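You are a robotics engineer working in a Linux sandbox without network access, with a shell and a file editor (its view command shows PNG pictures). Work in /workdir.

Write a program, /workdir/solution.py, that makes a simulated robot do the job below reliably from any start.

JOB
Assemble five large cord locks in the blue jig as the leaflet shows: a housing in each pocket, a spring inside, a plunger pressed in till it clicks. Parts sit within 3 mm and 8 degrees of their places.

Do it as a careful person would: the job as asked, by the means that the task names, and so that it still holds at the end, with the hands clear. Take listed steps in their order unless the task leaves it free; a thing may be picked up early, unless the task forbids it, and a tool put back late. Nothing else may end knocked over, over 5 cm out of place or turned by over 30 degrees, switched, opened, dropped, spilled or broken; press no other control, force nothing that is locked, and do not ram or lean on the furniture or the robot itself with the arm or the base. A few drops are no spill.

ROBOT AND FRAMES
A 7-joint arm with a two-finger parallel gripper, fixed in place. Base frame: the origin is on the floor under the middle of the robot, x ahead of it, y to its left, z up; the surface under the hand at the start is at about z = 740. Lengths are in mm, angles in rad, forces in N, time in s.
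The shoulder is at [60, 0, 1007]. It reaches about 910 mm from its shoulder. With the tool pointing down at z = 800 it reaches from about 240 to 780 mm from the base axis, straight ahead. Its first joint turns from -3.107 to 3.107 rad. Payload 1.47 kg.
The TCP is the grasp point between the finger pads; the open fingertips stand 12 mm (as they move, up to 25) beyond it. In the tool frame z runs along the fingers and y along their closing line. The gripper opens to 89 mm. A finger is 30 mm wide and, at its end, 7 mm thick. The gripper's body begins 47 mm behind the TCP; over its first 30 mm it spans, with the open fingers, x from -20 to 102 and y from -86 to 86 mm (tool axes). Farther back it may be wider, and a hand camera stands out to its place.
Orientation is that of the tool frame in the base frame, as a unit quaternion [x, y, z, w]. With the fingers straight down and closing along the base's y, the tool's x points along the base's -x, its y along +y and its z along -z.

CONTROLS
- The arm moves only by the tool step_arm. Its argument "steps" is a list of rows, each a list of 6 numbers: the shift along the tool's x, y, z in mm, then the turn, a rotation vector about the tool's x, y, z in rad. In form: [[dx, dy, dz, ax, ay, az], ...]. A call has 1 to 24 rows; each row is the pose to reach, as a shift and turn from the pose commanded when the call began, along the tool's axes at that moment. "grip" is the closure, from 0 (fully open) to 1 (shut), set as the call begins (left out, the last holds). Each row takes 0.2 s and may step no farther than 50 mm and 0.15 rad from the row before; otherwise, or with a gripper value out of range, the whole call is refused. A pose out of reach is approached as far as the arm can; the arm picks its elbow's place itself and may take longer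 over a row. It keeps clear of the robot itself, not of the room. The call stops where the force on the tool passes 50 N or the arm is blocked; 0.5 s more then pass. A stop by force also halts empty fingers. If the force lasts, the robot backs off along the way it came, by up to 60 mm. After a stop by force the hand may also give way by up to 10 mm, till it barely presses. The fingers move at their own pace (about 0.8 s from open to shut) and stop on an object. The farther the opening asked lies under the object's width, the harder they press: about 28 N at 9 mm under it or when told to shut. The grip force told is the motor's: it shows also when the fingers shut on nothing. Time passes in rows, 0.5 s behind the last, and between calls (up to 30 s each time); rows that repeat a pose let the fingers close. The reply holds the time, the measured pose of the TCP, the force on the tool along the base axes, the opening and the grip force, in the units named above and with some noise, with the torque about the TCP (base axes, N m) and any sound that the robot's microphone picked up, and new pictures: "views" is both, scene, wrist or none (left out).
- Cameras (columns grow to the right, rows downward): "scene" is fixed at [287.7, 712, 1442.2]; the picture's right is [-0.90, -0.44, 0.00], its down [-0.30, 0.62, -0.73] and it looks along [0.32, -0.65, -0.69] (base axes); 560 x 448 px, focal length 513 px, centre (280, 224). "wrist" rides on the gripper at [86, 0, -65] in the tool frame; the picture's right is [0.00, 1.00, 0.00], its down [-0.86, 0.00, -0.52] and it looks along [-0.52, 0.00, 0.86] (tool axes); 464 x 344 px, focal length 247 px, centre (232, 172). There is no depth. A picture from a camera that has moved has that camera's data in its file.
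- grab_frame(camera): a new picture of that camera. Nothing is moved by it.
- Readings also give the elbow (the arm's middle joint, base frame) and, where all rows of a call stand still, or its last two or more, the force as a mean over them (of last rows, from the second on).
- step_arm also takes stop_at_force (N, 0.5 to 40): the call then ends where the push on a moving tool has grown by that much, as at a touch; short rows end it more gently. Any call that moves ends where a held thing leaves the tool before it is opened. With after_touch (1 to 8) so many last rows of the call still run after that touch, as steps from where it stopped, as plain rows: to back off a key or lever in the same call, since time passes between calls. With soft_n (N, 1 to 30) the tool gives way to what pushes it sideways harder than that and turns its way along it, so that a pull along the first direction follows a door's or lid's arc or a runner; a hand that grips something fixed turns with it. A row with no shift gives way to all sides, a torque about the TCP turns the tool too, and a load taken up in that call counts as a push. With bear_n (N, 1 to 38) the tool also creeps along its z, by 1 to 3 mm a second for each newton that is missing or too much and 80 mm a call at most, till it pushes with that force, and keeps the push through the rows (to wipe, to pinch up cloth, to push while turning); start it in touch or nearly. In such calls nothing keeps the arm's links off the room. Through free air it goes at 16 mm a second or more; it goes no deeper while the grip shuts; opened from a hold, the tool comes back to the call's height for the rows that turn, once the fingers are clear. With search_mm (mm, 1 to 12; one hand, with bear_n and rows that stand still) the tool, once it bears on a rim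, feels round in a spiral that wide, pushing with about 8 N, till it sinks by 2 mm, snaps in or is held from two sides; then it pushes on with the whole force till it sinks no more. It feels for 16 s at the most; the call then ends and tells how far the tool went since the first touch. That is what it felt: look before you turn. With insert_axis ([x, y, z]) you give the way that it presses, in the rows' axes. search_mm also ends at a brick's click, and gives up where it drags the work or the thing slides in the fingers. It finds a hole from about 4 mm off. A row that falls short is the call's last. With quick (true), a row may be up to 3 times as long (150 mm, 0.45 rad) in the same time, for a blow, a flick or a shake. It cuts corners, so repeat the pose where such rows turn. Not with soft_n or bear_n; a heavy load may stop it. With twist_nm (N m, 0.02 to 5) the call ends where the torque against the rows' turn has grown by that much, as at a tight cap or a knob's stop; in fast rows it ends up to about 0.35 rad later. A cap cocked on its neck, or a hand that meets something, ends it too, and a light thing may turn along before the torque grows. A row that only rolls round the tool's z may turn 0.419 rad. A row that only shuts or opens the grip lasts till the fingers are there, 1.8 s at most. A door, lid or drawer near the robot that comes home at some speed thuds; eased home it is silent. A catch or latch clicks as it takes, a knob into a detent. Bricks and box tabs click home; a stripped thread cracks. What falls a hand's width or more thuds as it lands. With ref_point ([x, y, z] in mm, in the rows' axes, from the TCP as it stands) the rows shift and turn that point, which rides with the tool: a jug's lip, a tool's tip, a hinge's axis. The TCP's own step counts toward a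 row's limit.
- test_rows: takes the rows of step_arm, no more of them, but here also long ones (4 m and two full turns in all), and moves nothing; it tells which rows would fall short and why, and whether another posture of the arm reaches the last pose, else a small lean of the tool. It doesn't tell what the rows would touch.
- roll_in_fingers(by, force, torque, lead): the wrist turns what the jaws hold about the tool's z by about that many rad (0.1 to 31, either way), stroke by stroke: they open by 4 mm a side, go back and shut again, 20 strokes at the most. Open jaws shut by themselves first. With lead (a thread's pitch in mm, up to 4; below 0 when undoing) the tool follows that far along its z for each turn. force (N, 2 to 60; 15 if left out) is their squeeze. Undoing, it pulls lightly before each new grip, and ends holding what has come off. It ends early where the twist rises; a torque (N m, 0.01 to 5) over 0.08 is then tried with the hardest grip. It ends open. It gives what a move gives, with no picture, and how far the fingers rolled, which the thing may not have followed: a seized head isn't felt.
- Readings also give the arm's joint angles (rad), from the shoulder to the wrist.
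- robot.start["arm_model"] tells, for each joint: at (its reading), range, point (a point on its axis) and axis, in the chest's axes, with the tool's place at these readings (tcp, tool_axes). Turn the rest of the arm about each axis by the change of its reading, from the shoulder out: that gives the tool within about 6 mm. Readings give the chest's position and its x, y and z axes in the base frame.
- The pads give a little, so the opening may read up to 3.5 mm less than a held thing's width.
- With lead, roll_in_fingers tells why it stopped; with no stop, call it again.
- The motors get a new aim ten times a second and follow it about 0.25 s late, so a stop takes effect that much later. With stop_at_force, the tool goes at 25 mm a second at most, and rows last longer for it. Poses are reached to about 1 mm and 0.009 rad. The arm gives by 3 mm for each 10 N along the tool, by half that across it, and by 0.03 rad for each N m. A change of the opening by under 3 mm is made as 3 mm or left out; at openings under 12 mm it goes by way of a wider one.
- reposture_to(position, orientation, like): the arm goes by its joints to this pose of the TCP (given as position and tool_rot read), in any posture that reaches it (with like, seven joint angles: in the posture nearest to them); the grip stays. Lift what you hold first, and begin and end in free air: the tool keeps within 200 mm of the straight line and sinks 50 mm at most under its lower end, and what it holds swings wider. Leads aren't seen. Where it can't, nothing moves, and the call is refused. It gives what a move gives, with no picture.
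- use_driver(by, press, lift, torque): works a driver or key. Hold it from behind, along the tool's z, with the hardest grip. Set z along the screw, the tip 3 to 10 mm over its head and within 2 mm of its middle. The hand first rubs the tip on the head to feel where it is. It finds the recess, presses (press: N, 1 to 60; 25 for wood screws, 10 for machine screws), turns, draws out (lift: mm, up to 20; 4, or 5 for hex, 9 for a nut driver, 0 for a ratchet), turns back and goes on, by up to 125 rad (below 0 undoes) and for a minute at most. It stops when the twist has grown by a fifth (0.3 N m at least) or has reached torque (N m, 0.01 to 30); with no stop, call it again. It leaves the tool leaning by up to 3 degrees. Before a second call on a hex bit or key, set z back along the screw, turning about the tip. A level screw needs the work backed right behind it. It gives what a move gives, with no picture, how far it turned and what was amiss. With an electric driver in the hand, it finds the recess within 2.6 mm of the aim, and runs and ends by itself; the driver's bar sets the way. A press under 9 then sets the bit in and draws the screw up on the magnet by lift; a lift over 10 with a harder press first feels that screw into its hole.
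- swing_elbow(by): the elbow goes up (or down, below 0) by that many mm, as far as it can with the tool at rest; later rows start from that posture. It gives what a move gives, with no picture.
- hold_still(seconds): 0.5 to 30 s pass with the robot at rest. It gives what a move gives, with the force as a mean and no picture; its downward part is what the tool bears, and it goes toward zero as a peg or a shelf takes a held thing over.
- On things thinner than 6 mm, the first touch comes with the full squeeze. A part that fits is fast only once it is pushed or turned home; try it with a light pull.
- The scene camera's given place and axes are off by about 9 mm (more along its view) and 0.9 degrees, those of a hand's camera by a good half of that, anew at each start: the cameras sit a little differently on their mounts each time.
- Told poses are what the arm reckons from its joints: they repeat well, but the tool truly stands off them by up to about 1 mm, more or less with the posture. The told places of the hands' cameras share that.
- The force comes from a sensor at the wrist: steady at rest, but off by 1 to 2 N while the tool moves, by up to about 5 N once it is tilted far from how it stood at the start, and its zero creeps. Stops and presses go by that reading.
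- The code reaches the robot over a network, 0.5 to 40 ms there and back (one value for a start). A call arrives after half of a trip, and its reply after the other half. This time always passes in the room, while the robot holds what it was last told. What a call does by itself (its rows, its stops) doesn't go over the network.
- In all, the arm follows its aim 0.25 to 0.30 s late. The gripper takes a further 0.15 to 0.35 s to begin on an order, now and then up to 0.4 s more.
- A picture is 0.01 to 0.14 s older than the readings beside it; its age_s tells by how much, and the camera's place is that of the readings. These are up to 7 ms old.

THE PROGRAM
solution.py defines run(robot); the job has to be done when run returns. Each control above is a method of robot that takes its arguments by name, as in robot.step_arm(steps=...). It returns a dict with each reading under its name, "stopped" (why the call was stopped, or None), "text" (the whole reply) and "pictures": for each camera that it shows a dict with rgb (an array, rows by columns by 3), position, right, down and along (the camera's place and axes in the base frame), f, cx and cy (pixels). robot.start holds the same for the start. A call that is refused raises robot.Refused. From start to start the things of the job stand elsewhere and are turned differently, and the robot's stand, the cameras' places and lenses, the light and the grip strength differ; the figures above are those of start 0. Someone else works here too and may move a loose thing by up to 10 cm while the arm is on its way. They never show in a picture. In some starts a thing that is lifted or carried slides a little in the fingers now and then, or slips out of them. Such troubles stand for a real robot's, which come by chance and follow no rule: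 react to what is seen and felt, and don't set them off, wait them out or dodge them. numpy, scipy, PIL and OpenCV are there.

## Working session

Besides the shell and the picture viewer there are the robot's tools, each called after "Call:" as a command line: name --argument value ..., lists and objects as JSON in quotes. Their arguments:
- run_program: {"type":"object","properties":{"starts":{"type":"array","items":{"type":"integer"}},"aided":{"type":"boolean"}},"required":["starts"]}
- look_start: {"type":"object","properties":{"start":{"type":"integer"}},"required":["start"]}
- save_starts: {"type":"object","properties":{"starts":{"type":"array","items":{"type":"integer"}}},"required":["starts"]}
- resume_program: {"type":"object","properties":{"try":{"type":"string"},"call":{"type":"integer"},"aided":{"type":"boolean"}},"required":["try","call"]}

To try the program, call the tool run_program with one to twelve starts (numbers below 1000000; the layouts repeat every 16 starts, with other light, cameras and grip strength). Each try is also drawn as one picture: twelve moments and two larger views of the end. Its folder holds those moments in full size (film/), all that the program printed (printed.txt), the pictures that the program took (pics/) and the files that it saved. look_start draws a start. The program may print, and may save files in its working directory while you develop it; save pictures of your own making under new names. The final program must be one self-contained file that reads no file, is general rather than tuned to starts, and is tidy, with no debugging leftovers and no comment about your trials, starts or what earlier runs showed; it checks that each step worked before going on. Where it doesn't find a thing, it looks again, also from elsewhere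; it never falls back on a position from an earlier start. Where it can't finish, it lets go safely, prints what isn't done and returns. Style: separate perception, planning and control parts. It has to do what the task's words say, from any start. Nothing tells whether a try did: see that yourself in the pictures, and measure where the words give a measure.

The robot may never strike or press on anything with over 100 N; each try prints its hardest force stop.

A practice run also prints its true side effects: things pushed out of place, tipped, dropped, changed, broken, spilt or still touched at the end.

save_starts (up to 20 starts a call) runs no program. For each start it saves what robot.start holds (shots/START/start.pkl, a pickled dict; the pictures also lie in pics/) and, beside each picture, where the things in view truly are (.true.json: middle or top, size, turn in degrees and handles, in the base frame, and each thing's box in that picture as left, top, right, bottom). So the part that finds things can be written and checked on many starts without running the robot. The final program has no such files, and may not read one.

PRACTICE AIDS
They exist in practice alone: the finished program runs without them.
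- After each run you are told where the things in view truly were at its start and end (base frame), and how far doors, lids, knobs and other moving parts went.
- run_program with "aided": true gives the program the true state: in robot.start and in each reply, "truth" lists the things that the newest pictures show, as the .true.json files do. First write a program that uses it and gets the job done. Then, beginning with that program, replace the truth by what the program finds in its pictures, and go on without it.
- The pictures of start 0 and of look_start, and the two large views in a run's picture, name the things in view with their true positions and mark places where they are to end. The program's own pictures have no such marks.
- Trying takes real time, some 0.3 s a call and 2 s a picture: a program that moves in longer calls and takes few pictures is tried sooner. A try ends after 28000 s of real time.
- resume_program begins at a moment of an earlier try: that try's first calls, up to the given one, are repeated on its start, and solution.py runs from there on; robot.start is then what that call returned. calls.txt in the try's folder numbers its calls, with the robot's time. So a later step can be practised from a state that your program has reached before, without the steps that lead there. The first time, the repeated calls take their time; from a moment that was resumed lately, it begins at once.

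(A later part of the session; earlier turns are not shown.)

```bash
cd /workdir && cat src/00_head.py src/10_geometry.py src/15_shapes.py src/20_views.py
```

```text
"""Assemble five large cord locks in the blue jig (lengths in mm, angles in rad, forces in N).

Perception  finds the jig, calibrates the hand camera on it and on the fingers,
            and fits models of the parts to the pictures.
Planning    picks grasps, places to regrasp and routes, over a height map of the bench.
Control     moves, grips, inserts and presses, and checks each step before the next.
"""

import collections
import itertools
import math
from functools import cached_property, lru_cache

import cv2
import numpy as np
from scipy.spatial.transform import Rotation
# ======================================================================
# Geometry
# ======================================================================

UP = np.array([0.0, 0.0, 1.0])


def rot(vector):
    """Rotation matrix of a rotation vector."""
    return cv2.Rodrigues(np.asarray(vector, float))[0]


def rotvec(matrix):
    return Rotation.from_matrix(matrix).as_rotvec()


def rot_x(angle):
    return rot([angle, 0, 0])


def rot_y(angle):
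    return rot([0, angle, 0])


def rot_z(angle):
    return rot([0, 0, angle])


def unit(vector):
    return vector / np.linalg.norm(vector, axis=-1, keepdims=True)


def heading(vector):
    return math.atan2(vector[1], vector[0])


def wrap(angle, period=2 * math.pi):
    return (angle + period / 2) % period - period / 2


def hand_axes(yaw, tilt=0.0):
    """Tool orientation with the camera's side toward `yaw`; with a positive
    tilt the fingers point that way too and the camera rides on top."""
    return rot_z(yaw) @ rot_y(-tilt) @ np.diag([1.0, -1.0, -1.0])


def box(xs, ys, zs):
    return np.array([[x, y, z] for x in xs for y in ys for z in zs], float)


class Pose:
    """A rigid placement; `a * b` chains two, `a(points)` moves points."""

    def __init__(self, p=(0, 0, 0), R=np.eye(3)):
        self.p, self.R = np.array(p, float), np.array(R, float)

    def __call__(self, points):
        return np.asarray(points) @ self.R.T + self.p

    def __mul__(self, other):
        return Pose(self(other.p), self.R @ other.R)

    def inverse(self):
        return Pose(-self.p @ self.R, self.R.T)

    def shifted(self, shift):
        return Pose(self.p + shift, self.R)

    def nudged(self, step):
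        """Shifted by step[:3] and turned about its own origin by step[3:]."""
        return Pose(self.p + step[:3], rot(step[3:6]) @ self.R)

    def gap(self, other):
        """The step that `nudged` needs to get to the other pose."""
        return np.r_[other.p - self.p, rotvec(other.R @ self.R.T)]
# ======================================================================
# Shapes of the things and of the hand
# ======================================================================

TABLE_Z = 740.0                      # about; the jig's fit gives the true height
JIG_SIZE = (235.6, 39.7, 22.0)
POCKET_XS = (-92.0, -46.0, 0.0, 46.0, 92.0)
POCKETS = range(len(POCKET_XS))
POCKET_SIZE = (29.8, 18.8)
POCKET_FLOOR = 6.0                   # heights are above the table
POCKET_CHAMFER = 1.5
BAR_SIZE = (230.0, 29.5, 12.0)
PEG_HEIGHT = 18.0
LOW_THINGS, TALL_THINGS = 48, 125    # heights allowed for the things beside the work
MOUTH_HEIGHT = 42.0                  # of a seated housing
PLUNGER_TOP = 54.0                   # of a plunger that rests on its spring
FULL_OPENING = 89.0
FINGER_HALF_WIDTH = 15.7


def loft(rings, power=2.0, count=16):
    """Vertices of stacked superellipses, each (z, half width, half thickness)."""
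    t = np.arange(count) * 2 * math.pi / count
    c, s = (np.sign(v) * np.abs(v) ** (2 / power) for v in (np.cos(t), np.sin(t)))
    return np.vstack([np.c_[a * c, b * s, np.full(count, z)] for z, a, b in rings])


def slab(levels, half_thickness):
    """Vertices of a flat piece whose outline is given as (z, half width)."""
    return np.vstack([box((-w, w), (-half_thickness, half_thickness), (z,)) for z, w in levels])


def face_openings(half_thickness, *outlines):
    """The same openings, each a list of (x, z), on both faces of a part."""
    return [(np.insert(np.array(points, float), 1, side * half_thickness, axis=1), np.array([0, side, 0]))
            for points in outlines for side in (-1, 1)]


def circle(z, radius):
    return [(radius * math.cos(a), z + radius * math.sin(a)) for a in np.arange(12) * math.pi / 6]


class Grip:
    """A way to pinch a part, in the part's frame: the closing line, the width
    along it and the patches of points on which the pads must bear. Only a
    `square` grip, on two opposite faces, fixes how the part sits in the hand."""

    def __init__(self, axis, width, patches, cost=0.0, square=True):
        self.axis, self.width, self.patches, self.cost, self.square = axis, width, patches, cost, square
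        self.middle = np.mean([patch.mean(axis=0) for patch in patches], axis=0)


def face_grip(axis, width, first, second, cost=0.0):
    """The grip along axis 0 or 1, on faces of these extents along the two other axes."""
    spans = [np.linspace(low, high, 1 + high - low) for low, high in (first, second)]
    return Grip(np.eye(3)[axis], width, [box(*spans[:axis], (0,), *spans[axis:])], cost)


class Kind:
    """A kind of part, as convex pieces about its middle: x is its width, y its
    thickness and z points up in the finished lock."""

    def __init__(self, name, pieces, openings, rests, grips, seat, drop):
        self.name, self.pieces, self.grips = name, pieces, grips
        self.vertices, self.bulk = np.vstack(pieces), pieces[:2]
        self.size = np.ptp(self.vertices, axis=0)
        self.openings = openings     # the rim and the outward normal of each
        self.rests = rests           # the orientations in which it can rest, the likeliest first
        self.seat = seat             # the height of its middle in the jig
        self.drop = drop             # from how far above that it slides home by itself

    def lift(self, R):
        """How high its middle is when it rests in this orientation."""
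        return -(self.vertices @ R[2]).min()

    def yaws(self, rest):
        """Turns about the vertical that make it look different in this orientation."""
        standing = abs(rest[2, 2]) > 0.5
        if self is SPRING:
            return [0.0] if standing else np.arange(12) * math.pi / 12
        return np.arange(10 if standing else 20) * math.pi / 10


UPRIGHT, ON_FACE, ON_EDGE, UPSIDE_DOWN = np.eye(3), rot_x(math.pi / 2), rot_y(math.pi / 2), rot_x(math.pi)

HOUSING = Kind(
    "housing",
    [loft([(-18, 8.6, 6.1), (-15, 10.8, 7.9), (-10, 12.95, 8.45), (-4, 13.9, 8.85), (2, 14.1, 8.95),
           (8, 13.65, 8.95), (14, 12.0, 8.55), (18, 10.5, 7.5)], power=4.4, count=24)],
    openings=[(box((-8.3, 8.3), (-6.2, 6.2), (18,)), UP)] + face_openings(8.9, circle(7.5, 4.45)),
    rests=[UPRIGHT, ON_FACE, ON_EDGE, UPSIDE_DOWN],
    grips=[face_grip(1, 17.9, (-7, 7), (-5, 10)), face_grip(0, 28.2, (-4, 4), (-5, 6), 0.3)],
    seat=24.0, drop=5.0)
SPRING = Kind(
    "spring",
    [loft([(-9, 4.4, 4.4), (9, 4.4, 4.4)])],
    openings=[],
    rests=[UPRIGHT, ON_FACE],
    grips=[Grip(np.eye(3)[0], 8.8, [box((0,), (0,), np.arange(-9, 9.1, 0.5))])],
    seat=18.0, drop=26.0)
PLUNGER = Kind(
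    "plunger",
    [slab([(15.4, 2.6), (14.5, 5.7), (13.3, 6.55), (-10.4, 6.55)], 4.35),
     loft([(-10.4, 2.35, 2.35), (-13.5, 2.35, 2.35), (-15.4, 1.25, 1.25)], count=8),
     slab([(-8, 6.55), (-10.4, 6.9)], 4.35)],
    openings=face_openings(4.35, circle(-0.55, 4.35), [(x, z) for x in (-4.35, 4.35) for z in (6.5, 11.4)]),
    rests=[ON_FACE, ON_EDGE, UPRIGHT, UPSIDE_DOWN],
    grips=[face_grip(0, 13.7, (-4, 4), (-10, 13)), face_grip(1, 8.7, (-6, 6), (-10, 14))],
    seat=38.6, drop=7.0)
KINDS = (HOUSING, SPRING, PLUNGER)   # in the leaflet's order


class Part:
    def __init__(self, kind, pose, score=0.0):
        self.kind, self.pose, self.score = kind, pose, score

    @property
    def vertices(self):
        return self.pose(self.kind.vertices)

    @property
    def lying(self):
        return abs(self.pose.R[2, 2]) < 0.7

    def end_for_end(self):
        """The part the other way round, with its body in the same place."""
        return Part(self.kind, self.pose * Pose([0, 0, 5 if self.kind is PLUNGER else 0], UPSIDE_DOWN))

    def distance(self, point):
        return float(np.linalg.norm((self.pose.p - point)[:2]))


def finger_reach(opening):
    """How far the fingertips stand beyond the TCP: they move on an arc."""
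    return float(np.interp(opening, (0, 8, 18, 27, 36, 50, 60, 70, 80, 88.8),
                           (23.3, 23.85, 24.06, 23.87, 23.3, 21.7, 19.9, 17.53, 14.5, 11.16)))


def finger_pieces(opening):
    """Convex pieces of both fingers in the tool frame: plate, pad, rib and link."""
    w = FINGER_HALF_WIDTH
    pieces = [box((-w, w), (1.5, 6.8), (-1.2, -42)),
              np.vstack([box((0.8 - w, w - 0.8), (0, 1.5), (-2.5, -39)), box((2.8 - w, w - 2.8), (0, 1.5), (0,))]),
              box((-7.7, 7.7), (6.8, 13.8), (-10.3, -42)),
              np.vstack([box((-19, 19), (4, 18), (-41,)), box((-19, 19), (-6, 26), (-80,))])]
    root = np.array([0, 0.1 + 0.502 * opening, finger_reach(opening)])
    return [(piece + root) * (1, side, 1) for side in (-1, 1) for piece in pieces]


def box_skin(xs, ys, zs, step):
    """Points that cover the faces of a box."""
    axes = [np.linspace(a, b, max(2, math.ceil(abs(b - a) / step) + 1)) for a, b in (xs, ys, zs)]
    points = box(*axes)
    return points[np.any([(points[:, i] == a[0]) | (points[:, i] == a[-1]) for i, a in enumerate(axes)], axis=0)]


@lru_cache(maxsize=64)
def finger_points(opening, step=2.5):
    """Points on the ends of the fingers, in the tool frame."""
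    w = FINGER_HALF_WIDTH
    one = np.vstack([box_skin((-w, w), (0, 7), (0, -30), step), box_skin((-8, 8), (7, 14), (-10, -30), step)])
    one += (0, 0.502 * opening, finger_reach(opening))
    return np.vstack([one, one * (1, -1, 1)])


@lru_cache(maxsize=64)
def body_points(opening):
    """Points on the rest of the hand and on its camera, in the tool frame."""
    root, wide, tip = opening / 2 + 20, max(opening / 2 + 42, 56), finger_reach(opening)
    return np.vstack([box_skin((-19, 19), (-root, root), (tip - 30, -47), 12),
                      box_skin((-22, 22), (-wide, wide), (-47, -77), 15),
                      box_skin((-40, 40), (-58, 58), (-77, -160), 20),
                      box_skin((-15, 15), (-17, 17), (-30, 0), 10) @ rot_y(-0.54).T + (86, 0, -65),
                      box_skin((40, 95), (-8, 8), (-90, -135), 15)])


def hand_points(opening, step=2.5):
    return np.vstack([finger_points(opening, step), body_points(opening)])
# ======================================================================
# Perception: pictures and outlines
# ======================================================================

def sample(image, uv, outside=0.0, border=cv2.BORDER_CONSTANT):
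    """The image's values at points of any array shape."""
    flat = np.asarray(uv, np.float32).reshape(-1, 2)
    grid = np.zeros((-(-max(len(flat), 1) // 256) * 256, 2), np.float32)
    grid[:len(flat)] = flat
    values = cv2.remap(image, grid.reshape(-1, 256, 2), None, cv2.INTER_LINEAR,
                       borderMode=border, borderValue=outside)
    return values.ravel()[:len(flat)].reshape(np.shape(uv)[:-1])


def disc(size):
    return cv2.getStructuringElement(cv2.MORPH_ELLIPSE, (size, size))


def ramp(values, zero, one):
    return np.clip((values - zero) / (one - zero), 0, 1).astype(np.float32)


def paint_hull(image, uv, value):
    cv2.fillConvexPoly(image, cv2.convexHull(np.round(np.asarray(uv) * 16).astype(np.int32)), value, cv2.LINE_8, 4)


class Camera:
    """The hand camera's place on the tool: as told at first, then as calibrated."""

    def __init__(self, start):
        self.mount = tool_pose(start).inverse() * camera_pose(start["pictures"]["wrist"])


def tool_pose(reading):
    return Pose(reading["position"], Rotation.from_quat(reading["tool_rot"]).as_matrix())


def camera_pose(picture):
    axes = np.c_[picture["right"], picture["down"], picture["along"]]
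    return Pose(picture["position"], Rotation.from_matrix(axes).as_matrix())


class View:
    """A picture, the place it was taken from and the maps made from it.
    With a `camera` it is the hand camera's picture, else the scene camera's."""

    def __init__(self, reading, camera=None):
        picture = reading["pictures"]["wrist" if camera else "scene"]
        self.rgb, self.f, self.size = picture["rgb"], picture["f"], picture["rgb"].shape[1::-1]
        self.centre = np.array([picture["cx"], picture["cy"]]) - 0.5
        self.camera, self.told = camera, camera_pose(picture)
        self.tool, self.opening = tool_pose(reading), reading["opening"]

    @property
    def pose(self):
        return self.tool * self.camera.mount if self.camera else self.told

    def project(self, points, pose=None):
        pose = pose or self.pose
        local = (points - pose.p) @ pose.R
        return local[..., :2] / np.maximum(local[..., 2:], 5.0) * self.f + self.centre

    def on_plane(self, uv, z):
        """The points at height z that these pixels show."""
        pose = self.pose
        rays = np.c_[(uv - self.centre) / self.f, np.ones(len(uv))] @ pose.R.T
        return pose.p + rays * ((z - pose.p[2]) / np.minimum(rays[:, 2], -1e-3))[:, None]

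    def homography(self, origin, x_step, y_step):
        """From the cells of a flat grid to pixels."""
        pose = self.pose
        lens = np.array([[self.f, 0, self.centre[0]], [0, self.f, self.centre[1]], [0, 0, 1]])
        return lens @ pose.R.T @ np.c_[x_step, y_step, origin - pose.p]

    def scale(self, point):
        """Pixels to a mm at that point."""
        pose = self.pose
        return self.f / max((point - pose.p) @ pose.R[:, 2], 20.0)

    @cached_property
    def unmasked(self):
        """1 where the hand hides nothing."""
        mask = np.ones(self.rgb.shape[:2], np.uint8)
        if self.camera:
            for piece in finger_pieces(self.opening):
                paint_hull(mask, self.project(piece, self.camera.mount), 0)
        return cv2.erode(mask, disc(5)).astype(np.float32)

    @cached_property
    def colour(self):
        """The picture as shares of the bare table's colour nearby."""
        image = self.rgb.astype(np.float32) + 1
        small = cv2.resize(image, None, fx=0.25, fy=0.25, interpolation=cv2.INTER_AREA)
        value = small.max(axis=2)
        pale = (small.min(axis=2) > 0.62 * value) & (value > 0.7 * np.percentile(value, 70))
        typical = np.median(small[pale] if pale.any() else small.reshape(-1, 3), axis=0)
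        share = small / typical
        bare = (np.ptp(share, axis=2) < 0.12) & (share.mean(axis=2) > 0.7) & (share.mean(axis=2) < 1.4)
        weight = cv2.GaussianBlur(bare.astype(np.float32), (0, 0), 7)[..., None]
        level = (cv2.GaussianBlur(small * bare[..., None], (0, 0), 7) + 0.03 * typical) / (weight + 0.03)
        return image / cv2.resize(level, self.size)

    @cached_property
    def value(self):
        return self.colour.max(axis=2)

    @cached_property
    def blueness(self):
        return self.colour[..., 2] - self.colour[..., 0]

    @cached_property
    def redness(self):
        return -cv2.GaussianBlur(self.blueness, (0, 0), 0.8) / (cv2.GaussianBlur(self.value, (0, 0), 0.8) + 0.1)

    @cached_property
    def dark(self):
        """1 for black plastic, 0 for table, wood and jig."""
        return ramp(self.value, 0.8, 0.56) * ramp(self.redness, 0.13, 0.05) * ramp(self.redness, -0.42, -0.26)

    @cached_property
    def lines(self):
        """How densely fine lines, light or dark, cover the picture."""
        grey = cv2.GaussianBlur(self.colour.mean(axis=2), (0, 0), 0.5)
        smooth = cv2.medianBlur(grey, 5)
        fine = np.abs(grey - smooth)
        grain = 2.5 * np.median(fine)
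        return np.minimum(cv2.GaussianBlur(ramp(fine, grain, grain + 0.04), (0, 0), 1.2) * ramp(smooth, 0.33, 0.48), 0.8)

    @cached_property
    def wire(self):
        """1 for the coils of a spring."""
        return ramp(self.lines, 0.3, 0.6)

    @cached_property
    def lightness(self):
        """Rises from black plastic to anything else, dark wood too."""
        return self.value + np.abs(self.blueness)

    @cached_property
    def stuff(self):
        """1 where something other than the table shows, be it lit or shaded."""
        colour = cv2.GaussianBlur(self.colour, (0, 0), 1.0)
        odd = (colour.max(axis=2) < 0.45) | (np.ptp(colour, axis=2) > 0.24 * colour.max(axis=2)) | (self.wire > 0.6)
        return cv2.morphologyEx(odd.astype(np.float32), cv2.MORPH_CLOSE, disc(19))

    @cached_property
    def blue(self):
        r, g, b = cv2.split(cv2.GaussianBlur(self.colour, (0, 0), 0.7))
        return ((b - r > 0.35 * b) & (b - r > 0.12) & (b > g)).astype(np.uint8)


def outline(pieces, spacing):
    """Points on the joint outline of projected convex pieces. Each lies between
    vertices i and j (counted through all pieces), the share w along; returns
    i, j, w and the outward normals."""
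    hulls = []
    for uv in pieces:
        order = cv2.convexHull(uv.astype(np.float32), returnPoints=False)[:, 0]
        sides = np.roll(uv[order], -1, axis=0) - uv[order]
        lengths = np.linalg.norm(sides, axis=1) + 1e-9
        hulls.append((order, lengths, np.c_[sides[:, 1], -sides[:, 0]] / lengths[:, None]))
    found, first = [], 0
    for uv, (order, lengths, normals) in zip(pieces, hulls):
        ends = np.cumsum(lengths)
        along = np.arange(spacing / 2, ends[-1], spacing)
        side = np.searchsorted(ends, along)
        i, j, w = order[side], np.roll(order, -1)[side], (1 - (ends[side] - along) / lengths[side])[:, None]
        probes = uv[i] * (1 - w) + uv[j] * w + 0.7 * normals[side]
        free = np.ones(len(side), bool)
        for other, (other_order, _, other_normals) in zip(pieces, hulls):
            if other is not uv:
                free &= (probes @ other_normals.T - (other[other_order] * other_normals).sum(axis=1)).max(axis=1) > 0
        found.append((i[free] + first, j[free] + first, w[free], normals[side][free]))
        first += len(uv)
    return [np.concatenate(column) for column in zip(*found)]


def outline_points(view, pieces, spacing, pose=None):
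    """The points of the pieces that make their outline, and its normals."""
    i, j, w, normals = outline([view.project(piece, pose) for piece in pieces], spacing)
    vertices = np.vstack(pieces)
    return vertices[i] * (1 - w) + vertices[j] * w, normals


def find_edges(image, uv, normals, reach):
    """Where the image rises most along each normal, within `reach` pixels, and how steeply."""
    steps = np.arange(-reach - 1, reach + 1.01, 0.5)
    across = normals[:, ::-1] * (-1, 1)
    lines = uv[:, None] + normals[:, None] * steps[:, None]
    profile = sum(sample(image, lines + k * across[:, None], np.nan) for k in (-1, 0, 1)) / 3
    slope, steps = np.nan_to_num(profile[:, 2:] - profile[:, :-2]), steps[2:-2]
    before, middle, after = slope[:, :-2], slope[:, 1:-1], slope[:, 2:]
    merit = np.where((middle >= after) & (middle > before), middle * np.exp(-0.6 * (steps / reach) ** 2), 0)
    best = merit.argmax(axis=1)
    a, b, c = (values[np.arange(len(uv)), best] for values in (before, middle, after))
    offset = steps[best] + np.clip(0.25 * (a - c) / np.minimum(a - 2 * b + c, -1e-6), -0.25, 0.25)
    return uv + normals * offset[:, None], np.where(merit.max(axis=1, initial=0) > 0, b, 0)


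class EdgeMatch:
    """Points of a model, each with the edge that was found near it in a view."""

    def __init__(self, view, points, uv, normals, image, reach, least):
        found, strength = find_edges(image, uv, normals, reach)
        good = strength > least
        self.view, self.points, self.normals, self.found = view, points[good], normals[good], found[good]
        self.asked = len(points)

    def errors(self, pose, camera=None):
        return ((self.view.project(pose(self.points), camera) - self.found) * self.normals).sum(axis=1)


def solve(errors, start, spread, stiffness=1e-3):
    """Robust least squares by a few Gauss-Newton steps. Errors well over `spread`
    count little; each unknown times its `stiffness` counts as one more error."""
    x = np.array(start, float)
    pull = np.diag(np.broadcast_to(stiffness, x.shape) ** 2.0)
    for _ in range(4):
        now = errors(x)
        slopes = np.array([(errors(x + 1e-4 * step) - now) / 1e-4 for step in np.eye(len(x))]).T
        weight = 1 / (1 + (now / spread) ** 2)
        x -= np.linalg.solve(slopes.T * weight @ slopes + pull, slopes.T @ (weight * now) + pull @ x)
    return x
```

```bash
cd /workdir && cat src/22_jig.py src/24_bench.py
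```

```text
# ======================================================================
# Perception: the jig, and the camera's mounting
# ======================================================================

JIG_CORNERS = box(*[(-s / 2, s / 2) for s in JIG_SIZE[:2]], (0, JIG_SIZE[2]))
SMALL_TURNS = np.array([1, 1, 1, 0.01, 0.01, 0.01])   # fits count turns in hundredths of a rad


def spot_jig(view, shoulder):
    """The jig's frame, roughly, from one picture, or None. The frame stands on
    the table, with x along the jig and y away from the robot."""
    count, labels = cv2.connectedComponents(cv2.morphologyEx(view.blue, cv2.MORPH_CLOSE, disc(5)))
    best = None
    for label in range(1, count):
        uv = np.argwhere(labels == label)[:, ::-1]
        if len(uv) < 150 or np.any(uv == 0) or np.any(uv == np.array(view.size) - 1):
            continue
        points = view.on_plane(uv, TABLE_Z + 0.7 * JIG_SIZE[2])[:, :2]
        middle, sides, angle = cv2.minAreaRect(points.astype(np.float32))
        if 195 < max(sides) < 300 and 30 < min(sides) < 95 and np.linalg.norm(middle - shoulder[:2]) < 950:
            if best is None or len(uv) > best[0]:
                best = len(uv), middle, math.radians(angle + (90 if sides[0] < sides[1] else 0))
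    if best is None:
        return None
    frame = Pose([*best[1], TABLE_Z], rot_z(best[2]))
    return frame if frame.R[:, 1] @ (frame.p - shoulder) > 0 else frame * Pose(R=rot_z(math.pi))


def jig_edges(view, jig, reach, pockets):
    """Matches for the jig's outline, and for the far rims of the pockets."""
    points, normals = outline_points(view, [jig(JIG_CORNERS)], 5)
    uv = view.project(points)
    shown = (sample(view.unmasked, uv) > 0.99) & (sample(view.value, uv + 3 * normals) > 0.55)
    matches = [EdgeMatch(view, jig.inverse()(points[shown]), uv[shown], normals[shown], -view.blueness, reach, 0.06)]
    if pockets:
        eye, points, inward = jig.inverse()(view.pose.p), [], []
        for x in POCKET_XS:
            for axis, side in itertools.product((0, 1), (-1, 1)):
                normal, along = -side * np.eye(3)[axis], np.eye(3)[1 - axis] * POCKET_SIZE[1 - axis]
                rim = np.array([x, 0, JIG_SIZE[2] - POCKET_CHAMFER]) - normal * POCKET_SIZE[axis] / 2
                if unit(eye - rim) @ normal > 0.15:
                    points += [(rim + t * along, rim + (t + 0.01) * along) for t in np.linspace(-0.35, 0.35, 5)]
                    inward += [rim + normal] * 5
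        if points:
            points = np.array(points)
            uv, ahead = view.project(jig(points[:, 0])), view.project(jig(points[:, 1]))
            normals = unit(ahead - uv)[:, ::-1] * (-1, 1)
            normals *= np.sign(((view.project(jig(np.array(inward))) - uv) * normals).sum(axis=1))[:, None]
            shown = sample(view.unmasked, uv) > 0.99
            matches.append(EdgeMatch(view, points[shown, 0], uv[shown], normals[shown], -view.value, reach, 0.05))
    return matches


def finger_edges(view, reach):
    """Matches for the outline of the fingers' ends."""
    mount, ends = view.camera.mount, finger_pieces(view.opening)
    points, normals = outline_points(view, ends[:3] + ends[4:7], 2, mount)
    uv = view.project(points, mount)
    shown = (points[:, 2] > finger_reach(view.opening) - 25) & (sample(view.value, uv + 5 * normals) > 0.6)
    return EdgeMatch(view, points[shown], uv[shown], normals[shown], view.value, reach, 0.1)


def moved_level(pose, step):
    """The pose shifted by step[:3] and turned about the vertical by step[3] hundredths of a rad."""
    return pose.nudged(np.r_[step[:3], 0, 0, step[3] / 100])


def fit_blue(views, jig, camera):
    """A first fit of jig and camera to the extent of the blue blob in each view."""
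    ways = np.array([[math.cos(a), math.sin(a)] for a in np.arange(16) * math.pi / 8])
    extents = []
    for view in views:
        count, labels = cv2.connectedComponents(cv2.morphologyEx(view.blue, cv2.MORPH_CLOSE, disc(7)))
        guess = np.zeros(labels.shape, np.uint8)
        paint_hull(guess, view.project(jig(JIG_CORNERS)), 1)
        overlap = np.bincount(labels[guess > 0], minlength=count)[1:]
        if overlap.size and overlap.max() > 0.1 * guess.sum():
            uv = np.argwhere(labels == 1 + overlap.argmax())[:, ::-1]
            tips = uv[(uv @ ways.T).argmax(axis=0)]
            whole = np.all((tips > 4) & (tips < np.array(view.size) - 5), axis=1)
            extents.append((view, ways[whole], (tips * ways).sum(axis=1)[whole]))

    def errors(x):
        corners, mount = moved_level(jig, x[6:])(JIG_CORNERS), camera.mount.nudged(x[:6] * SMALL_TURNS)
        return np.concatenate([(view.project(corners, view.tool * mount) @ way.T).max(axis=0) - extent
                               for view, way, extent in extents])

    x = np.zeros(10)
    for spread in (30, 8, 2):
        x = solve(errors, x, spread, [0.4, 0.4, 0.4, 3, 3, 3, 0.01, 0.01, 0.7, 0.01])
    camera.mount = camera.mount.nudged(x[:6] * SMALL_TURNS)
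    return moved_level(jig, x[6:])


def calibrate(views, jig, camera):
    """Fits the camera's mounting and the jig's frame to views of the empty jig
    from several sides. Returns the frame and the share of edges that agree."""
    jig = fit_blue(views, jig, camera)
    for reach, with_fingers in ((5, False), (3, False), (6, True), (3, True), (2, True)):
        for view in views:
            view.__dict__.pop("unmasked", None)
        fixed = [match for view in views for match in jig_edges(view, jig, reach, pockets=reach < 5)]
        carried = [finger_edges(view, reach) for view in views if with_fingers]

        def errors(x):
            frame, mount = moved_level(jig, x[6:]), camera.mount.nudged(x[:6] * SMALL_TURNS)
            return np.concatenate([match.errors(frame, match.view.tool * mount) for match in fixed]
                                  + [match.errors(Pose(), mount) for match in carried])

        x = solve(errors, np.zeros(10), reach / 4)
        agreeing = np.sum(np.abs(errors(x)) < 1) / max(1, sum(match.asked for match in fixed + carried))
        jig, camera.mount = moved_level(jig, x[6:]), camera.mount.nudged(x[:6] * SMALL_TURNS)
    return jig, agreeing


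def jig_offset(view, jig):
    """How far the jig seems shifted as seen from this posture of the arm."""
    shift = np.zeros(3)
    for reach in (3, 2):
        matches = jig_edges(view, jig.shifted(shift), reach, pockets=True)
        shift = solve(lambda x: np.concatenate([m.errors(jig.shifted(x)) for m in matches]), shift, 1.0, 2.0)
    return np.clip(shift, -2, 2)
# ======================================================================
# Perception: the bench as a height map
# ======================================================================

class Relief:
    """Heights above the table in 1 mm cells, in the jig's frame."""

    CORNER = np.array([-480.0, -340.0])
    SHAPE = (680, 960)

    def __init__(self, frame, heights=None):
        self.frame, self.into = frame, frame.inverse()
        self.heights = np.zeros(self.SHAPE, np.float32) if heights is None else heights.copy()
        self.grown = {}

    def add(self, local_points, height):
        """Raise the cells under these points' hull to that height."""
        cover = np.zeros(self.SHAPE, np.float32)
        paint_hull(cover, local_points[:, :2] - self.CORNER, float(height))
        np.maximum(self.heights, cover, out=self.heights)
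        self.grown = {}

    def with_parts(self, parts):
        relief = Relief(self.frame, self.heights)
        for part in parts:
            points = self.into(part.vertices)
            top = points[:, 2].max()
            relief.add(points[points[:, 2] > top - 3], top)
            relief.add(points, max(top - 3, 0) if part.kind is HOUSING else top)
        return relief

    def lookup(self, x, y, margin):
        """The height at these coordinates of the frame, the highest within `margin`."""
        if margin not in self.grown:
            self.grown[margin] = cv2.dilate(self.heights, disc(2 * margin + 1))
        columns = np.clip(x + np.float32(0.5 - self.CORNER[0]), 0, self.SHAPE[1] - 1).astype(np.int32)
        rows = np.clip(y + np.float32(0.5 - self.CORNER[1]), 0, self.SHAPE[0] - 1).astype(np.int32)
        return self.grown[margin].take(rows * self.SHAPE[1] + columns)

    def under(self, points, margin=0):
        """The z of the ground under points of the base frame."""
        local = self.into(points)
        return self.frame.p[2] + self.lookup(local[..., 0], local[..., 1], margin)

    def headroom(self, points, margin=0):
        return float((points[:, 2] - self.under(points, margin)).min())

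    def headrooms(self, places, offsets, margin=0):
        """The headroom of one set of points at each of many places."""
        x, y, z = (place[:, None] + offset for place, offset in
                   zip(self.into(places).T.astype(np.float32), (offsets @ self.frame.R).T.astype(np.float32)))
        return (z - self.lookup(x, y, margin)).min(axis=1)

    def homography(self, view, height):
        return view.homography(self.frame([*self.CORNER, height]), *self.frame.R.T[:2])

    def flatten(self, view, image, height):
        """What the image shows of the level plane at that height, cell by cell."""
        return cv2.warpPerspective(image, self.homography(view, height), self.SHAPE[::-1],
                                   flags=cv2.INTER_LINEAR | cv2.WARP_INVERSE_MAP)

    def mosaic(self, views, images, weights, height):
        """The images' weighted mean on that plane, and the sum of the weights."""
        total = sum(self.flatten(v, image * weight, height) for v, image, weight in zip(views, images, weights))
        count = sum(self.flatten(v, weight, height) for v, weight in zip(views, weights))
        return total / np.maximum(count, 1e-3), count

    def seen_from(self, view):
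        """For each pixel, the height at which its ray meets the ground."""
        image = np.zeros(view.rgb.shape[:2], np.float32)
        for height in np.arange(0.0, self.heights.max() + 1, 2):
            solid = (self.heights >= max(height, 1)).astype(np.uint8)
            image[cv2.warpPerspective(solid, self.homography(view, height), view.size, flags=cv2.INTER_NEAREST) > 0] \
                = max(height, 1)
        return image


def rectangle(x, y, length, width, angle=0.0):
    return Pose([x, y, 0], rot_z(angle))(box((-length / 2, length / 2), (-width / 2, width / 2), (0,)))


def jig_relief(jig):
    relief = Relief(jig)
    relief.add(JIG_CORNERS, JIG_SIZE[2])
    for x in POCKET_XS:
        for grow, height in ((1.0, JIG_SIZE[2] - 1), (-1.0, POCKET_FLOOR)):
            corners = rectangle(x, 0, POCKET_SIZE[0] + grow, POCKET_SIZE[1] + grow)
            paint_hull(relief.heights, corners[:, :2] - relief.CORNER, height)
    for side in (-1, 1):             # the tabs that it is screwed down by
        relief.add(rectangle(side * (JIG_SIZE[0] / 2 + 11), 0, 22, 24), 2)
        relief.add(rectangle(side * (JIG_SIZE[0] / 2 + 11), 0, 8, 8), 4)
    return relief


BAR_CORNERS = box(*[(-s / 2, s / 2) for s in BAR_SIZE[:2]], (0, BAR_SIZE[2]))


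def add_bars(ground, views):
    """Finds the wooden bars by their colour and raises the ground under them."""
    wood, count = ground.mosaic(views, [ramp(v.redness, 0.06, 0.14) for v in views],
                                [v.unmasked for v in views], BAR_SIZE[2])
    solid = cv2.morphologyEx(((wood > 0.6) & (count > 0.5)).astype(np.uint8), cv2.MORPH_CLOSE, disc(3))
    for angle in np.radians(np.arange(-45, 46, 3)):
        stick = np.zeros((161, 161), np.uint8)
        paint_hull(stick, rectangle(80, 80, 150, 1, angle)[:, :2], 1)
        wood[cv2.morphologyEx(solid, cv2.MORPH_OPEN, stick) > 0] += 2
    count, labels = cv2.connectedComponents((wood > 2).astype(np.uint8))
    bars = []
    for label in range(1, count):
        middle, sides, angle = cv2.minAreaRect(np.argwhere(labels == label)[:, ::-1].astype(np.float32))
        if 200 < max(sides) < 260 and 18 < min(sides) < 42:
            angle = math.radians(angle + (90 if sides[0] < sides[1] else 0))
            bars.append(fit_bar(ground.frame * Pose([*(middle + ground.CORNER), 0], rot_z(angle)), views))
    for bar in bars:
        ground.add(ground.into(bar(BAR_CORNERS)), BAR_SIZE[2])
    return bars


def fit_bar(bar, views):
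    for reach in (6, 3):
        matches = []
        for view in views:
            points, normals = outline_points(view, [bar(BAR_CORNERS)], 6)
            shown = sample(view.unmasked, view.project(points)) > 0.99
            matches.append(EdgeMatch(view, bar.inverse()(points[shown]), view.project(points[shown]), normals[shown],
                                     -view.redness, reach, 0.04))
        step = solve(lambda x: np.concatenate([m.errors(moved_level(bar, x)) for m in matches]),
                     np.zeros(4), reach / 3, [0.1, 0.1, 100, 0.1])
        bar = moved_level(bar, step)
    return bar


def leaflet_foot(frame, views):
    """The line (y at x = 0, slope) where the leaflet meets the table: the
    strongest long step from shade to paper behind the work."""
    relief = Relief(frame)
    value, count = relief.mosaic(views, [v.colour[..., 2] for v in views], [v.unmasked for v in views], 0)
    seen = cv2.erode((count > 0.9).astype(np.float32), disc(7))
    rise = np.clip(cv2.Sobel(value, -1, 0, 1) * seen, 0, 0.5)
    offsets, slopes, xs = np.arange(170.0, 260), np.arange(-0.15, 0.151, 0.005), np.arange(-170.0, 171, 4)
    ys = offsets[:, None, None] + slopes[:, None] * xs
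    strength = np.percentile(sample(rise, np.stack(np.broadcast_arrays(xs, ys), axis=-1) - relief.CORNER), 30, axis=2)
    i, j = np.unravel_index(strength.argmax(), strength.shape)
    return (offsets[i], slopes[j]) if strength.max() > 0.1 else (185.0, 0.0)


def leaflet_wall(foot=185.0, slope=0.0):
    """The leaflets lean back behind the work; the hand keeps out of there."""
    y, x = np.indices(Relief.SHAPE, np.float32)
    behind = y + Relief.CORNER[1] - foot - slope * np.clip(x + Relief.CORNER[0], -230, 230)
    return np.clip(behind / 0.36, 0, 280).astype(np.float32)


def blind_relief(frame):
    """What to keep above while the bench hasn't been looked over yet."""
    relief = Relief(frame)
    relief.heights[:] = TALL_THINGS
    relief.heights[:, np.abs(np.arange(Relief.SHAPE[1]) + Relief.CORNER[0]) < 330] = LOW_THINGS
    np.maximum(relief.heights, leaflet_wall(), out=relief.heights)
    return relief


def other_things(ground, views, parts, foot, slope):
    """The relief of everything but the parts. Whatever else shows on the bench
    is given a generous height, and what wasn't seen counts as tall."""
    images = []
    for view in views:
        known = (ground.seen_from(view) > 0).astype(np.uint8) | cover(view, parts)
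        pixels = np.indices(known.shape)[::-1].reshape(2, -1).T
        x, y, _ = ground.into(view.on_plane(pixels, ground.frame.p[2])).T.reshape(3, *known.shape)
        paper = (np.abs(x) < 230) & (y > foot + slope * x - 3)
        images.append(view.stuff * (1 - cv2.dilate(known | paper, disc(7))))
    solid = np.zeros(Relief.SHAPE, np.uint8)
    for height in (12, 25):
        share, count = ground.mosaic(views, images, [view.unmasked for view in views], height)
        solid |= share > 0.7
    solid = cv2.morphologyEx(cv2.morphologyEx(solid, cv2.MORPH_CLOSE, disc(21)), cv2.MORPH_OPEN, disc(11))
    far = (count < 0.5) | (np.abs(np.arange(Relief.SHAPE[1]) + Relief.CORNER[0]) > 385)
    layers = [ground.heights, cv2.dilate(solid, disc(7)) * np.float32(LOW_THINGS), far * np.float32(TALL_THINGS),
              leaflet_wall(foot, slope)]
    return Relief(ground.frame, np.maximum.reduce(layers))


def cover(view, parts):
    """1 where the parts lie in the picture."""
    mask = np.zeros(view.rgb.shape[:2], np.uint8)
    for part in parts:
        uv = view.project(part.vertices)
        if np.abs(uv - view.centre).max() < 2000:
            paint_hull(mask, uv, 1)
    return mask
```

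```bash
cd /workdir && cat src/26_parts.py src/28_world.py
```

```text
# ======================================================================
# Perception: the parts
# ======================================================================

SIDEWAYS = np.array([[math.cos(a), math.sin(a)] for a in np.radians(np.arange(-87, 88, 6))])
ALL_TURNS = np.array([rot_z(2.4 * k) @ rot_y(math.acos(1 - (k + 0.5) / 60)) @ rot_z(spin * math.pi / 9)
                      for k in range(120) for spin in range(9)])    # spread evenly, up to a half turn about z
LOOSE = (3, 3, 2, 0.4, 0.4, 0.5)     # how far a leaning part may be from its guess


class Clues:
    """What one view says about parts, with the ground and the known parts allowed for."""

    def __init__(self, view, ground, known=()):
        self.view, self.table = view, ground.frame.p[2]
        self.ground = ground.seen_from(view)
        self.open = view.unmasked * (1 - cv2.dilate(cover(view, known), disc(3)))
        tabs = cv2.dilate(((self.ground > 0) & (self.ground < POCKET_FLOOR)).astype(np.uint8), disc(5))
        self.maps = {}
        for shiny, like, trust in ((False, view.dark, self.open), (True, view.wire, self.open * (1 - tabs))):
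            doubt = np.where(self.ground > 5, np.float32(0.45), np.float32(1))    # raised ground may hide a part
            votes = cv2.copyMakeBorder(((like - (1 - like) * doubt) * trust)[1:-1, 1:], 1, 1, 1, 0, cv2.BORDER_CONSTANT)
            self.maps[shiny] = like, trust, np.cumsum(votes, axis=1)

    def likeness(self, kind):
        return self.maps[kind is SPRING][0]

    def trust(self, kind):
        return self.maps[kind is SPRING][1]

    def running_votes(self, kind):
        """Sums along each row of +1 where the picture looks like this kind and -1 where it doesn't."""
        return self.maps[kind is SPRING][2]

    def sight(self, points):
        """The share of these points that nothing known hides."""
        return self.shown(points).mean()

    def shown(self, points):
        uv = self.view.project(points)
        return (sample(self.open, uv) > 0.99) & (sample(self.ground, uv) < points[:, 2] - self.table + 2.5)

    def gains(self, kind, turns, places):
        """The votes, in square mm, under the part's silhouette: a row for each
        orientation, a column for each place. Each row may have places of its own."""
        middle, uv = places.reshape(-1, 3).mean(axis=0), self.view.project(places).astype(np.float32)[..., None, :, :]
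        total = 0
        for piece in kind.bulk:
            outlines = self.view.project(piece @ turns.transpose(0, 2, 1) + middle) - self.view.project(middle)
            top, bottom = outlines[..., 1].min(axis=1), outlines[..., 1].max(axis=1)
            count = 6 + int((bottom - top).max() / 4)
            ys = top[:, None] + (bottom - top)[:, None] * (np.arange(count) + 0.5) / count
            for side in (-1, 1):
                extents = (outlines @ (SIDEWAYS * (side, 1)).T).max(axis=1)
                xs = side * ((extents[:, None] - ys[..., None] * SIDEWAYS[:, 1]) / SIDEWAYS[:, 0]).min(axis=2)
                ends = np.stack([xs - 0.5, ys], axis=-1).astype(np.float32)[:, :, None] + uv
                sums = sample(self.running_votes(kind), ends, border=cv2.BORDER_REPLICATE).sum(axis=1)
                total = total + side * sums * ((bottom - top) / count)[:, None]
        return total / self.view.scale(middle) ** 2

    def edges(self, part, reach):
        """Matches for the part's outline."""
        points, normals = outline_points(self.view, [part.pose(piece) for piece in part.kind.pieces], 2)
        shown = self.shown(points) & (sample(self.open, self.view.project(points) + 2 * normals) > 0.99)
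        image, least = (-self.view.lines, 0.1) if part.kind is SPRING else (self.view.lightness, 0.06)
        return EdgeMatch(self.view, part.pose.inverse()(points[shown]), self.view.project(points[shown]),
                         normals[shown], image, reach, least)

    def openings(self, part):
        """For each opening that faces the camera: its middle, and points and normals of its rim."""
        eye = part.pose.inverse()(self.view.pose.p)
        for rim, normal in part.kind.openings:
            if unit(eye - rim[0]) @ normal > 0.45:
                points, normals = outline_points(self.view, [part.pose(rim)], 2)
                shown = self.shown(points)
                yield part.pose(rim.mean(axis=0)), points[shown], normals[shown]

    def rims(self, part, reach):
        """Matches for the rims of the part's openings."""
        return [EdgeMatch(self.view, part.pose.inverse()(points), self.view.project(points), normals,
                          self.view.value, reach, 0.03) for _, points, normals in self.openings(part)]

    def tally(self, part):
        """Hits and tries of four tests: edges on the outline, openings darker than
        their rims, the kind's look within the outline, and that look beyond it."""
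        view, sums = self.view, np.zeros((4, 2))
        match = self.edges(part, 2)
        sums[0] = (np.abs(match.errors(part.pose)) < 1.2).sum(), match.asked
        for middle, points, _ in self.openings(part):
            inner, outer = (sample(view.value, view.project(middle + k * (points - middle))) for k in (0.6, 1.2))
            sums[1] += (inner < 0.85 * outer).sum(), len(points)
        points, normals = outline_points(view, [part.pose(piece) for piece in part.kind.pieces], 2)
        inner = part.pose.p + (points - part.pose.p) * np.resize([0.3, 0.55, 0.8], (len(points), 1))
        for row, uv, use in ((2, view.project(inner), self.shown(points)), (3, view.project(points) + 4 * normals, 1)):
            trust = sample(self.trust(part.kind), uv) * use
            sums[row] = sample(self.likeness(part.kind), uv) @ trust, trust.sum()
        return sums


class Finder:
    """Finds parts in a set of views and fits their models to them."""

    def __init__(self, views, ground, known=()):
        self.ground, self.support = ground, ground.with_parts(known)
        self.clues = [Clues(view, ground, known) for view in views]

    def best_clues(self, place, count=5):
        """The views that show this place most closely and most wholly."""
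        probes = place + box((-10, 0, 10), (-10, 0, 10), (0, 12))
        sights = [(clues.sight(probes), clues) for clues in self.clues]
        sights.sort(key=lambda pair: -pair[0] ** 2 * pair[1].view.scale(place))
        return [clues for sight, clues in sights[:count] if sight > 0.3]

    def spots(self, kind, region):
        """Places in the region (a mask of cells) where the views agree on something of this kind's look."""
        ground, merit = self.ground, np.zeros(Relief.SHAPE, np.float32)
        for height in (5, 12, 19, 27):
            weights = [clues.trust(kind) * (clues.ground < height) for clues in self.clues]
            share, count = ground.mosaic([c.view for c in self.clues], [c.likeness(kind) for c in self.clues],
                                         weights, height)
            share *= (ground.heights < height) & (ground.heights > height - 22)
            merit = np.maximum(merit, cv2.GaussianBlur(share * np.minimum(count / 1.5, 1), (0, 0), 2.5))
        merit *= region
        spots = []
        while merit.max() > (0.3 if kind is SPRING else 0.5) and len(spots) < 45:
            y, x = np.unravel_index(merit.argmax(), merit.shape)
            spots.append(ground.frame([*(ground.CORNER + (x, y)), ground.heights[y, x] + 5]))
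            cv2.circle(merit, (int(x), int(y)), 13 if kind is SPRING else 17, 0, -1)
        return spots

    def guesses(self, kinds, place, clues, radius=12):
        """For each kind and way to rest, the pose near the place that covers the most votes."""
        ground, found = self.ground, []
        pitch = 1.0 if kinds[0] is SPRING else 1.5
        grid = place + box(*[np.arange(-radius, radius + 0.1, pitch)] * 2, (0,))
        lowest, highest = ground.under(grid), ground.under(grid, 2)
        for level in np.unique(lowest):
            spots = grid[(lowest == level) & (highest < level + 4.5)]
            if len(spots) * pitch ** 2 < 40:
                continue
            for kind in kinds:
                for rest in kind.rests:
                    spots[:, 2] = level + kind.lift(rest)
                    turns = np.array([rot_z(yaw) @ rest for yaw in kind.yaws(rest)])
                    gains = sum(c.gains(kind, turns, spots) for c in clues) / len(clues)
                    i, j = np.unravel_index(gains.argmax(), gains.shape)
                    found.append(Part(kind, Pose(spots[j], turns[i]), gains[i, j]))
        return sorted(found, key=lambda part: -part.score)

    def tumbles(self, kind, place, clues, radius=10):
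        """Guesses for a part that has fallen and may lean any way: the best few that differ."""
        grid = place + box(*[np.arange(-radius, radius + 0.1, 2)] * 2, (0,))
        skin = np.vstack([kind.vertices[::3 if kind is HOUSING else 1] * (0.9, 0.9, share) for share in (0.95, 0.6, 0.2)])
        places = np.array([grid - UP * self.support.headrooms(grid, skin @ R.T)[:, None] for R in ALL_TURNS])
        gains = sum(c.gains(kind, ALL_TURNS, places) for c in clues) / len(clues)
        found = []
        for i in np.argsort(-gains.max(axis=1))[:100]:
            if all(np.abs(np.diag(ALL_TURNS[i].T @ other.pose.R)).min() < 0.87 for other in found):
                found.append(Part(kind, Pose(places[i, gains[i].argmax()], ALL_TURNS[i]), gains[i].max()))
        return found[:5]

    def refine(self, part, clues, give=(3, 3, 0.3, 0.01, 0.01, 0.5), reaches=(3.5, 2.5, 2)):
        """The part moved onto the edges; `give` says how far each coordinate may be off."""
        start, step = part.pose, np.zeros(6)
        for reach in reaches:
            now = Part(part.kind, start.nudged(step * SMALL_TURNS))
            matches = [match for c in clues for match in [c.edges(now, reach)] + c.rims(now, min(reach, 2.5))]
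            step = solve(lambda x: np.concatenate([m.errors(start.nudged(x * SMALL_TURNS)) for m in matches]),
                         step, reach / 3, 2.5 * SMALL_TURNS / give)
        part = Part(part.kind, start.nudged(step * SMALL_TURNS))
        part.score = self.rate(part, clues)
        return part

    @staticmethod
    def rate(part, clues):
        """Near 1 if the silhouette is filled, stands free and has edges and openings where it should."""
        sums = sum(c.tally(part) for c in clues)
        edged, opened, filled, spilt = (sums[:, 0] + (0, 3, 0, 0)) / (sums[:, 1] + 5)
        part.detail = edged, opened, filled, spilt
        return float(edged * (filled - 0.5 * spilt) + 0.4 * (opened - 0.6))

    def improve(self, fit, clues):
        """The fit, or a better one with the part the other way round or leaning."""
        if fit.kind is not SPRING:
            twin = self.refine(fit.end_for_end(), clues)
            fit = twin if twin.score > fit.score + (0.1 if twin.pose.R[2, 2] < -0.5 else 0.0) else fit
        if self.ground.headroom(fit.vertices, 6) < -1 and fit.score < 0.9:
            leaning = self.refine(fit, clues, give=(3, 3, 2, 0.4, 0.4, 0.5), reaches=(4, 3, 2.5, 2))
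            fit = leaning if leaning.score > fit.score + 0.12 else fit
        return fit

    def identify(self, kinds, place, radius=12):
        """The part of one of these kinds that best explains the views near the place, or None."""
        clues = self.best_clues(place)
        guesses = self.guesses(kinds, place, clues[:4], radius) if clues else []
        fits = [self.refine(guess, clues) for guess in guesses[:4] if guess.score > max(0, 0.7 * guesses[0].score)]
        return self.improve(max(fits, key=lambda part: part.score), clues) if fits else None

    def search(self, kinds, region):
        """All likely parts of these kinds in the region, the likeliest first."""
        found = []
        for alike in ([k for k in kinds if k is not SPRING], [k for k in kinds if k is SPRING]):
            for place in self.spots(alike[0], region) if alike else ():
                if not any(np.linalg.norm((part.pose.p - place)[:2]) < 9 and part.score > 0.6 for part in found):
                    found += filter(None, [self.identify(alike, place)])
        kept = []
        for part in sorted(found, key=lambda part: -part.score):
            if all(np.linalg.norm((part.pose.p - other.pose.p)[:2]) > 0.5 * (part.kind.size[1] + other.kind.size[1]) for other in kept):
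                kept.append(part)
        return kept
# ======================================================================
# Perception: what is known of the bench
# ======================================================================

LIKELY = {HOUSING: 0.5, SPRING: 0.28, PLUNGER: 0.45}    # scores from which a fit counts as a part
SURE = {HOUSING: 0.7, SPRING: 0.45, PLUNGER: 0.7}
FLIGHT_LEVEL = 40                                        # above any loose part, wherever it may have got to


class Bench:
    """The jig, the things around it, the loose parts and the parts in their seats."""

    def __init__(self, jig, views):
        self.jig, self.ground = jig, jig_relief(jig)
        self.bars = add_bars(self.ground, views)
        self.loose = []
        self.counts = [0 for _ in POCKETS]               # how many of its three parts each pocket holds
        self.take_stock(views, 275)

    def take_stock(self, views, half_width):
        """Find all loose parts and obstacles anew, from views of the whole bench."""
        foot, slope = leaflet_foot(self.jig, views)
        self.field = np.zeros(Relief.SHAPE, np.float32)
        corners = [(x, y) for x in (-half_width, half_width) for y in (-320, foot + slope * x - 3)]
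        paint_hull(self.field, corners - Relief.CORNER, 1)
        self.loose = []
        self.notice(views, self.jig.p, 600)
        sure = [part for part in self.parts() if part.score > SURE[part.kind]]
        self.obstacles = other_things(self.ground, views, sure, foot, slope)
        for bar, x in itertools.product(self.bars, POCKET_XS):
            self.obstacles.add(self.ground.into(bar(rectangle(x, 0, 4, 4))), PEG_HEIGHT)

    def parts(self, without=None):
        return [part for part in self.loose + self.seated() if part is not without]

    def seated(self, but=None):
        return [Part(kind, self.seat(kind, pocket), 1.0)
                for pocket in POCKETS if pocket != but for kind in KINDS[:self.counts[pocket]]]

    def seat(self, kind, pocket):
        return self.jig * Pose([POCKET_XS[pocket], 0, kind.seat])

    def on_jig(self, part):
        return bool(np.all(np.abs(self.ground.into(part.pose.p)[:2]) < np.array(JIG_SIZE[:2]) / 2))

    def relief(self, without=None):
        return self.obstacles.with_parts(self.parts(without))

    def airspace(self):
        """The relief to keep above on the way from place to place."""
        return Relief(self.jig, np.maximum(self.relief().heights, FLIGHT_LEVEL))

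    def forget(self, place, radius):
        self.loose = [part for part in self.loose if part.distance(place) > radius]

    def notice(self, views, place, radius, least=LIKELY):
        """Add the parts that the views show near this place and that weren't known."""
        region = np.zeros(Relief.SHAPE, np.float32)
        cv2.circle(region, tuple(int(v) for v in self.ground.into(place)[:2] - Relief.CORNER), radius, 1, -1)
        found = Finder(views, self.ground, self.parts()).search(KINDS[min(self.counts):], region * self.field)
        empty = [self.seat(HOUSING, pocket).p for pocket in POCKETS if not self.counts[pocket]]    # these hide much
        found = [part for part in found
                 if part.score > least[part.kind] * (0.65 if any(part.distance(seat) < 12 for seat in empty) else 1)
                 and all(other.distance(part.pose.p) > 8 for other in self.parts())]
        for part in found:
            pocket = min(POCKETS, key=lambda k: part.distance(self.seat(HOUSING, k).p))
            seat = self.seat(HOUSING, pocket)
            if part.kind is HOUSING and part.pose.R[2, 2] > 0.99 and np.linalg.norm(part.pose.p - seat.p) < 3:
                self.counts[pocket] = 1
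            else:
                self.loose.append(part)
        return found

    def in_sight(self, part, view):
        return Clues(view, self.ground, self.parts(part)).sight(part.vertices) > 0.4

    def confirm(self, part, views, turned=True):
        """Fit a known part to new views; False if it doesn't show in them.
        With `turned` it may have been turned or shifted a little since it was last seen."""
        finder = Finder(views, self.ground, self.parts(part))
        fit = finder.refine(part, finder.clues, reaches=(5, 3, 2))
        if turned:
            fit = finder.improve(fit, finder.clues)
            if fit.score < SURE[part.kind]:
                fit = max(filter(None, [fit, finder.identify([part.kind], part.pose.p)]), key=lambda p: p.score)
        log("   confirm", part.kind.name, part.pose.gap(fit.pose), fit.score, fit.detail)
        if fit.score > 0.6 * LIKELY[part.kind]:
            part.pose, part.score = fit.pose, fit.score
        return fit.score > 0.6 * LIKELY[part.kind]

    def count_in(self, pocket, view):
        """How many parts a view from straight above shows to be seated in the pocket."""
        seat, finder = self.seat(HOUSING, pocket), Finder([view], self.ground, self.loose + self.seated(but=pocket))
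        fit = finder.refine(Part(HOUSING, seat), finder.clues)
        edged = sum((np.abs(rim.errors(fit.pose)) < 1).sum() / max(rim.asked, 1) for rim in finder.clues[0].rims(fit, 2))
        blue = sample(view.blue, view.project(seat(box(range(-10, 11), range(-6, 7), (18,))))).mean()
        mouth = sample(view.value, view.project(seat(box(np.linspace(-5, 5, 15), np.linspace(-2.8, 2.8, 9), (24,)))))
        darkest, usual, brightest = np.percentile(mouth, (3, 50, 97))
        shine, offset = spring_ring(view, self.seat(SPRING, pocket))
        log("   seat", pocket, seat.gap(fit.pose)[:2], "rim", edged, "blue", blue, "ring", shine, offset, "mouth", darkest, usual, brightest)
        if blue > 0.4 or edged < 0.55 or fit.distance(seat.p) > 2.5:
            return 0
        if shine > 0.15 or brightest > 0.9:
            return 2
        return 3 if darkest > 0.45 * usual and self.counts[pocket] >= 2 else 1


def spring_ring(view, seat):
    """How far the brightest ring near a spring's seat outshines its middle, and how far it is off."""
    centres = box(np.arange(-3, 3.1, 0.3), np.arange(-1.8, 1.9, 0.3), (8,))
    around = loft([(0, 3.9, 3.9)], count=24)
    ring, middle = (sample(view.value, view.project(seat(centres[:, None] + k * around))) for k in (1, 0.3))
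    shine = np.percentile(ring, 35, axis=1) - middle.mean(axis=1)
    return float(shine.max()), centres[shine.argmax(), :2]
```

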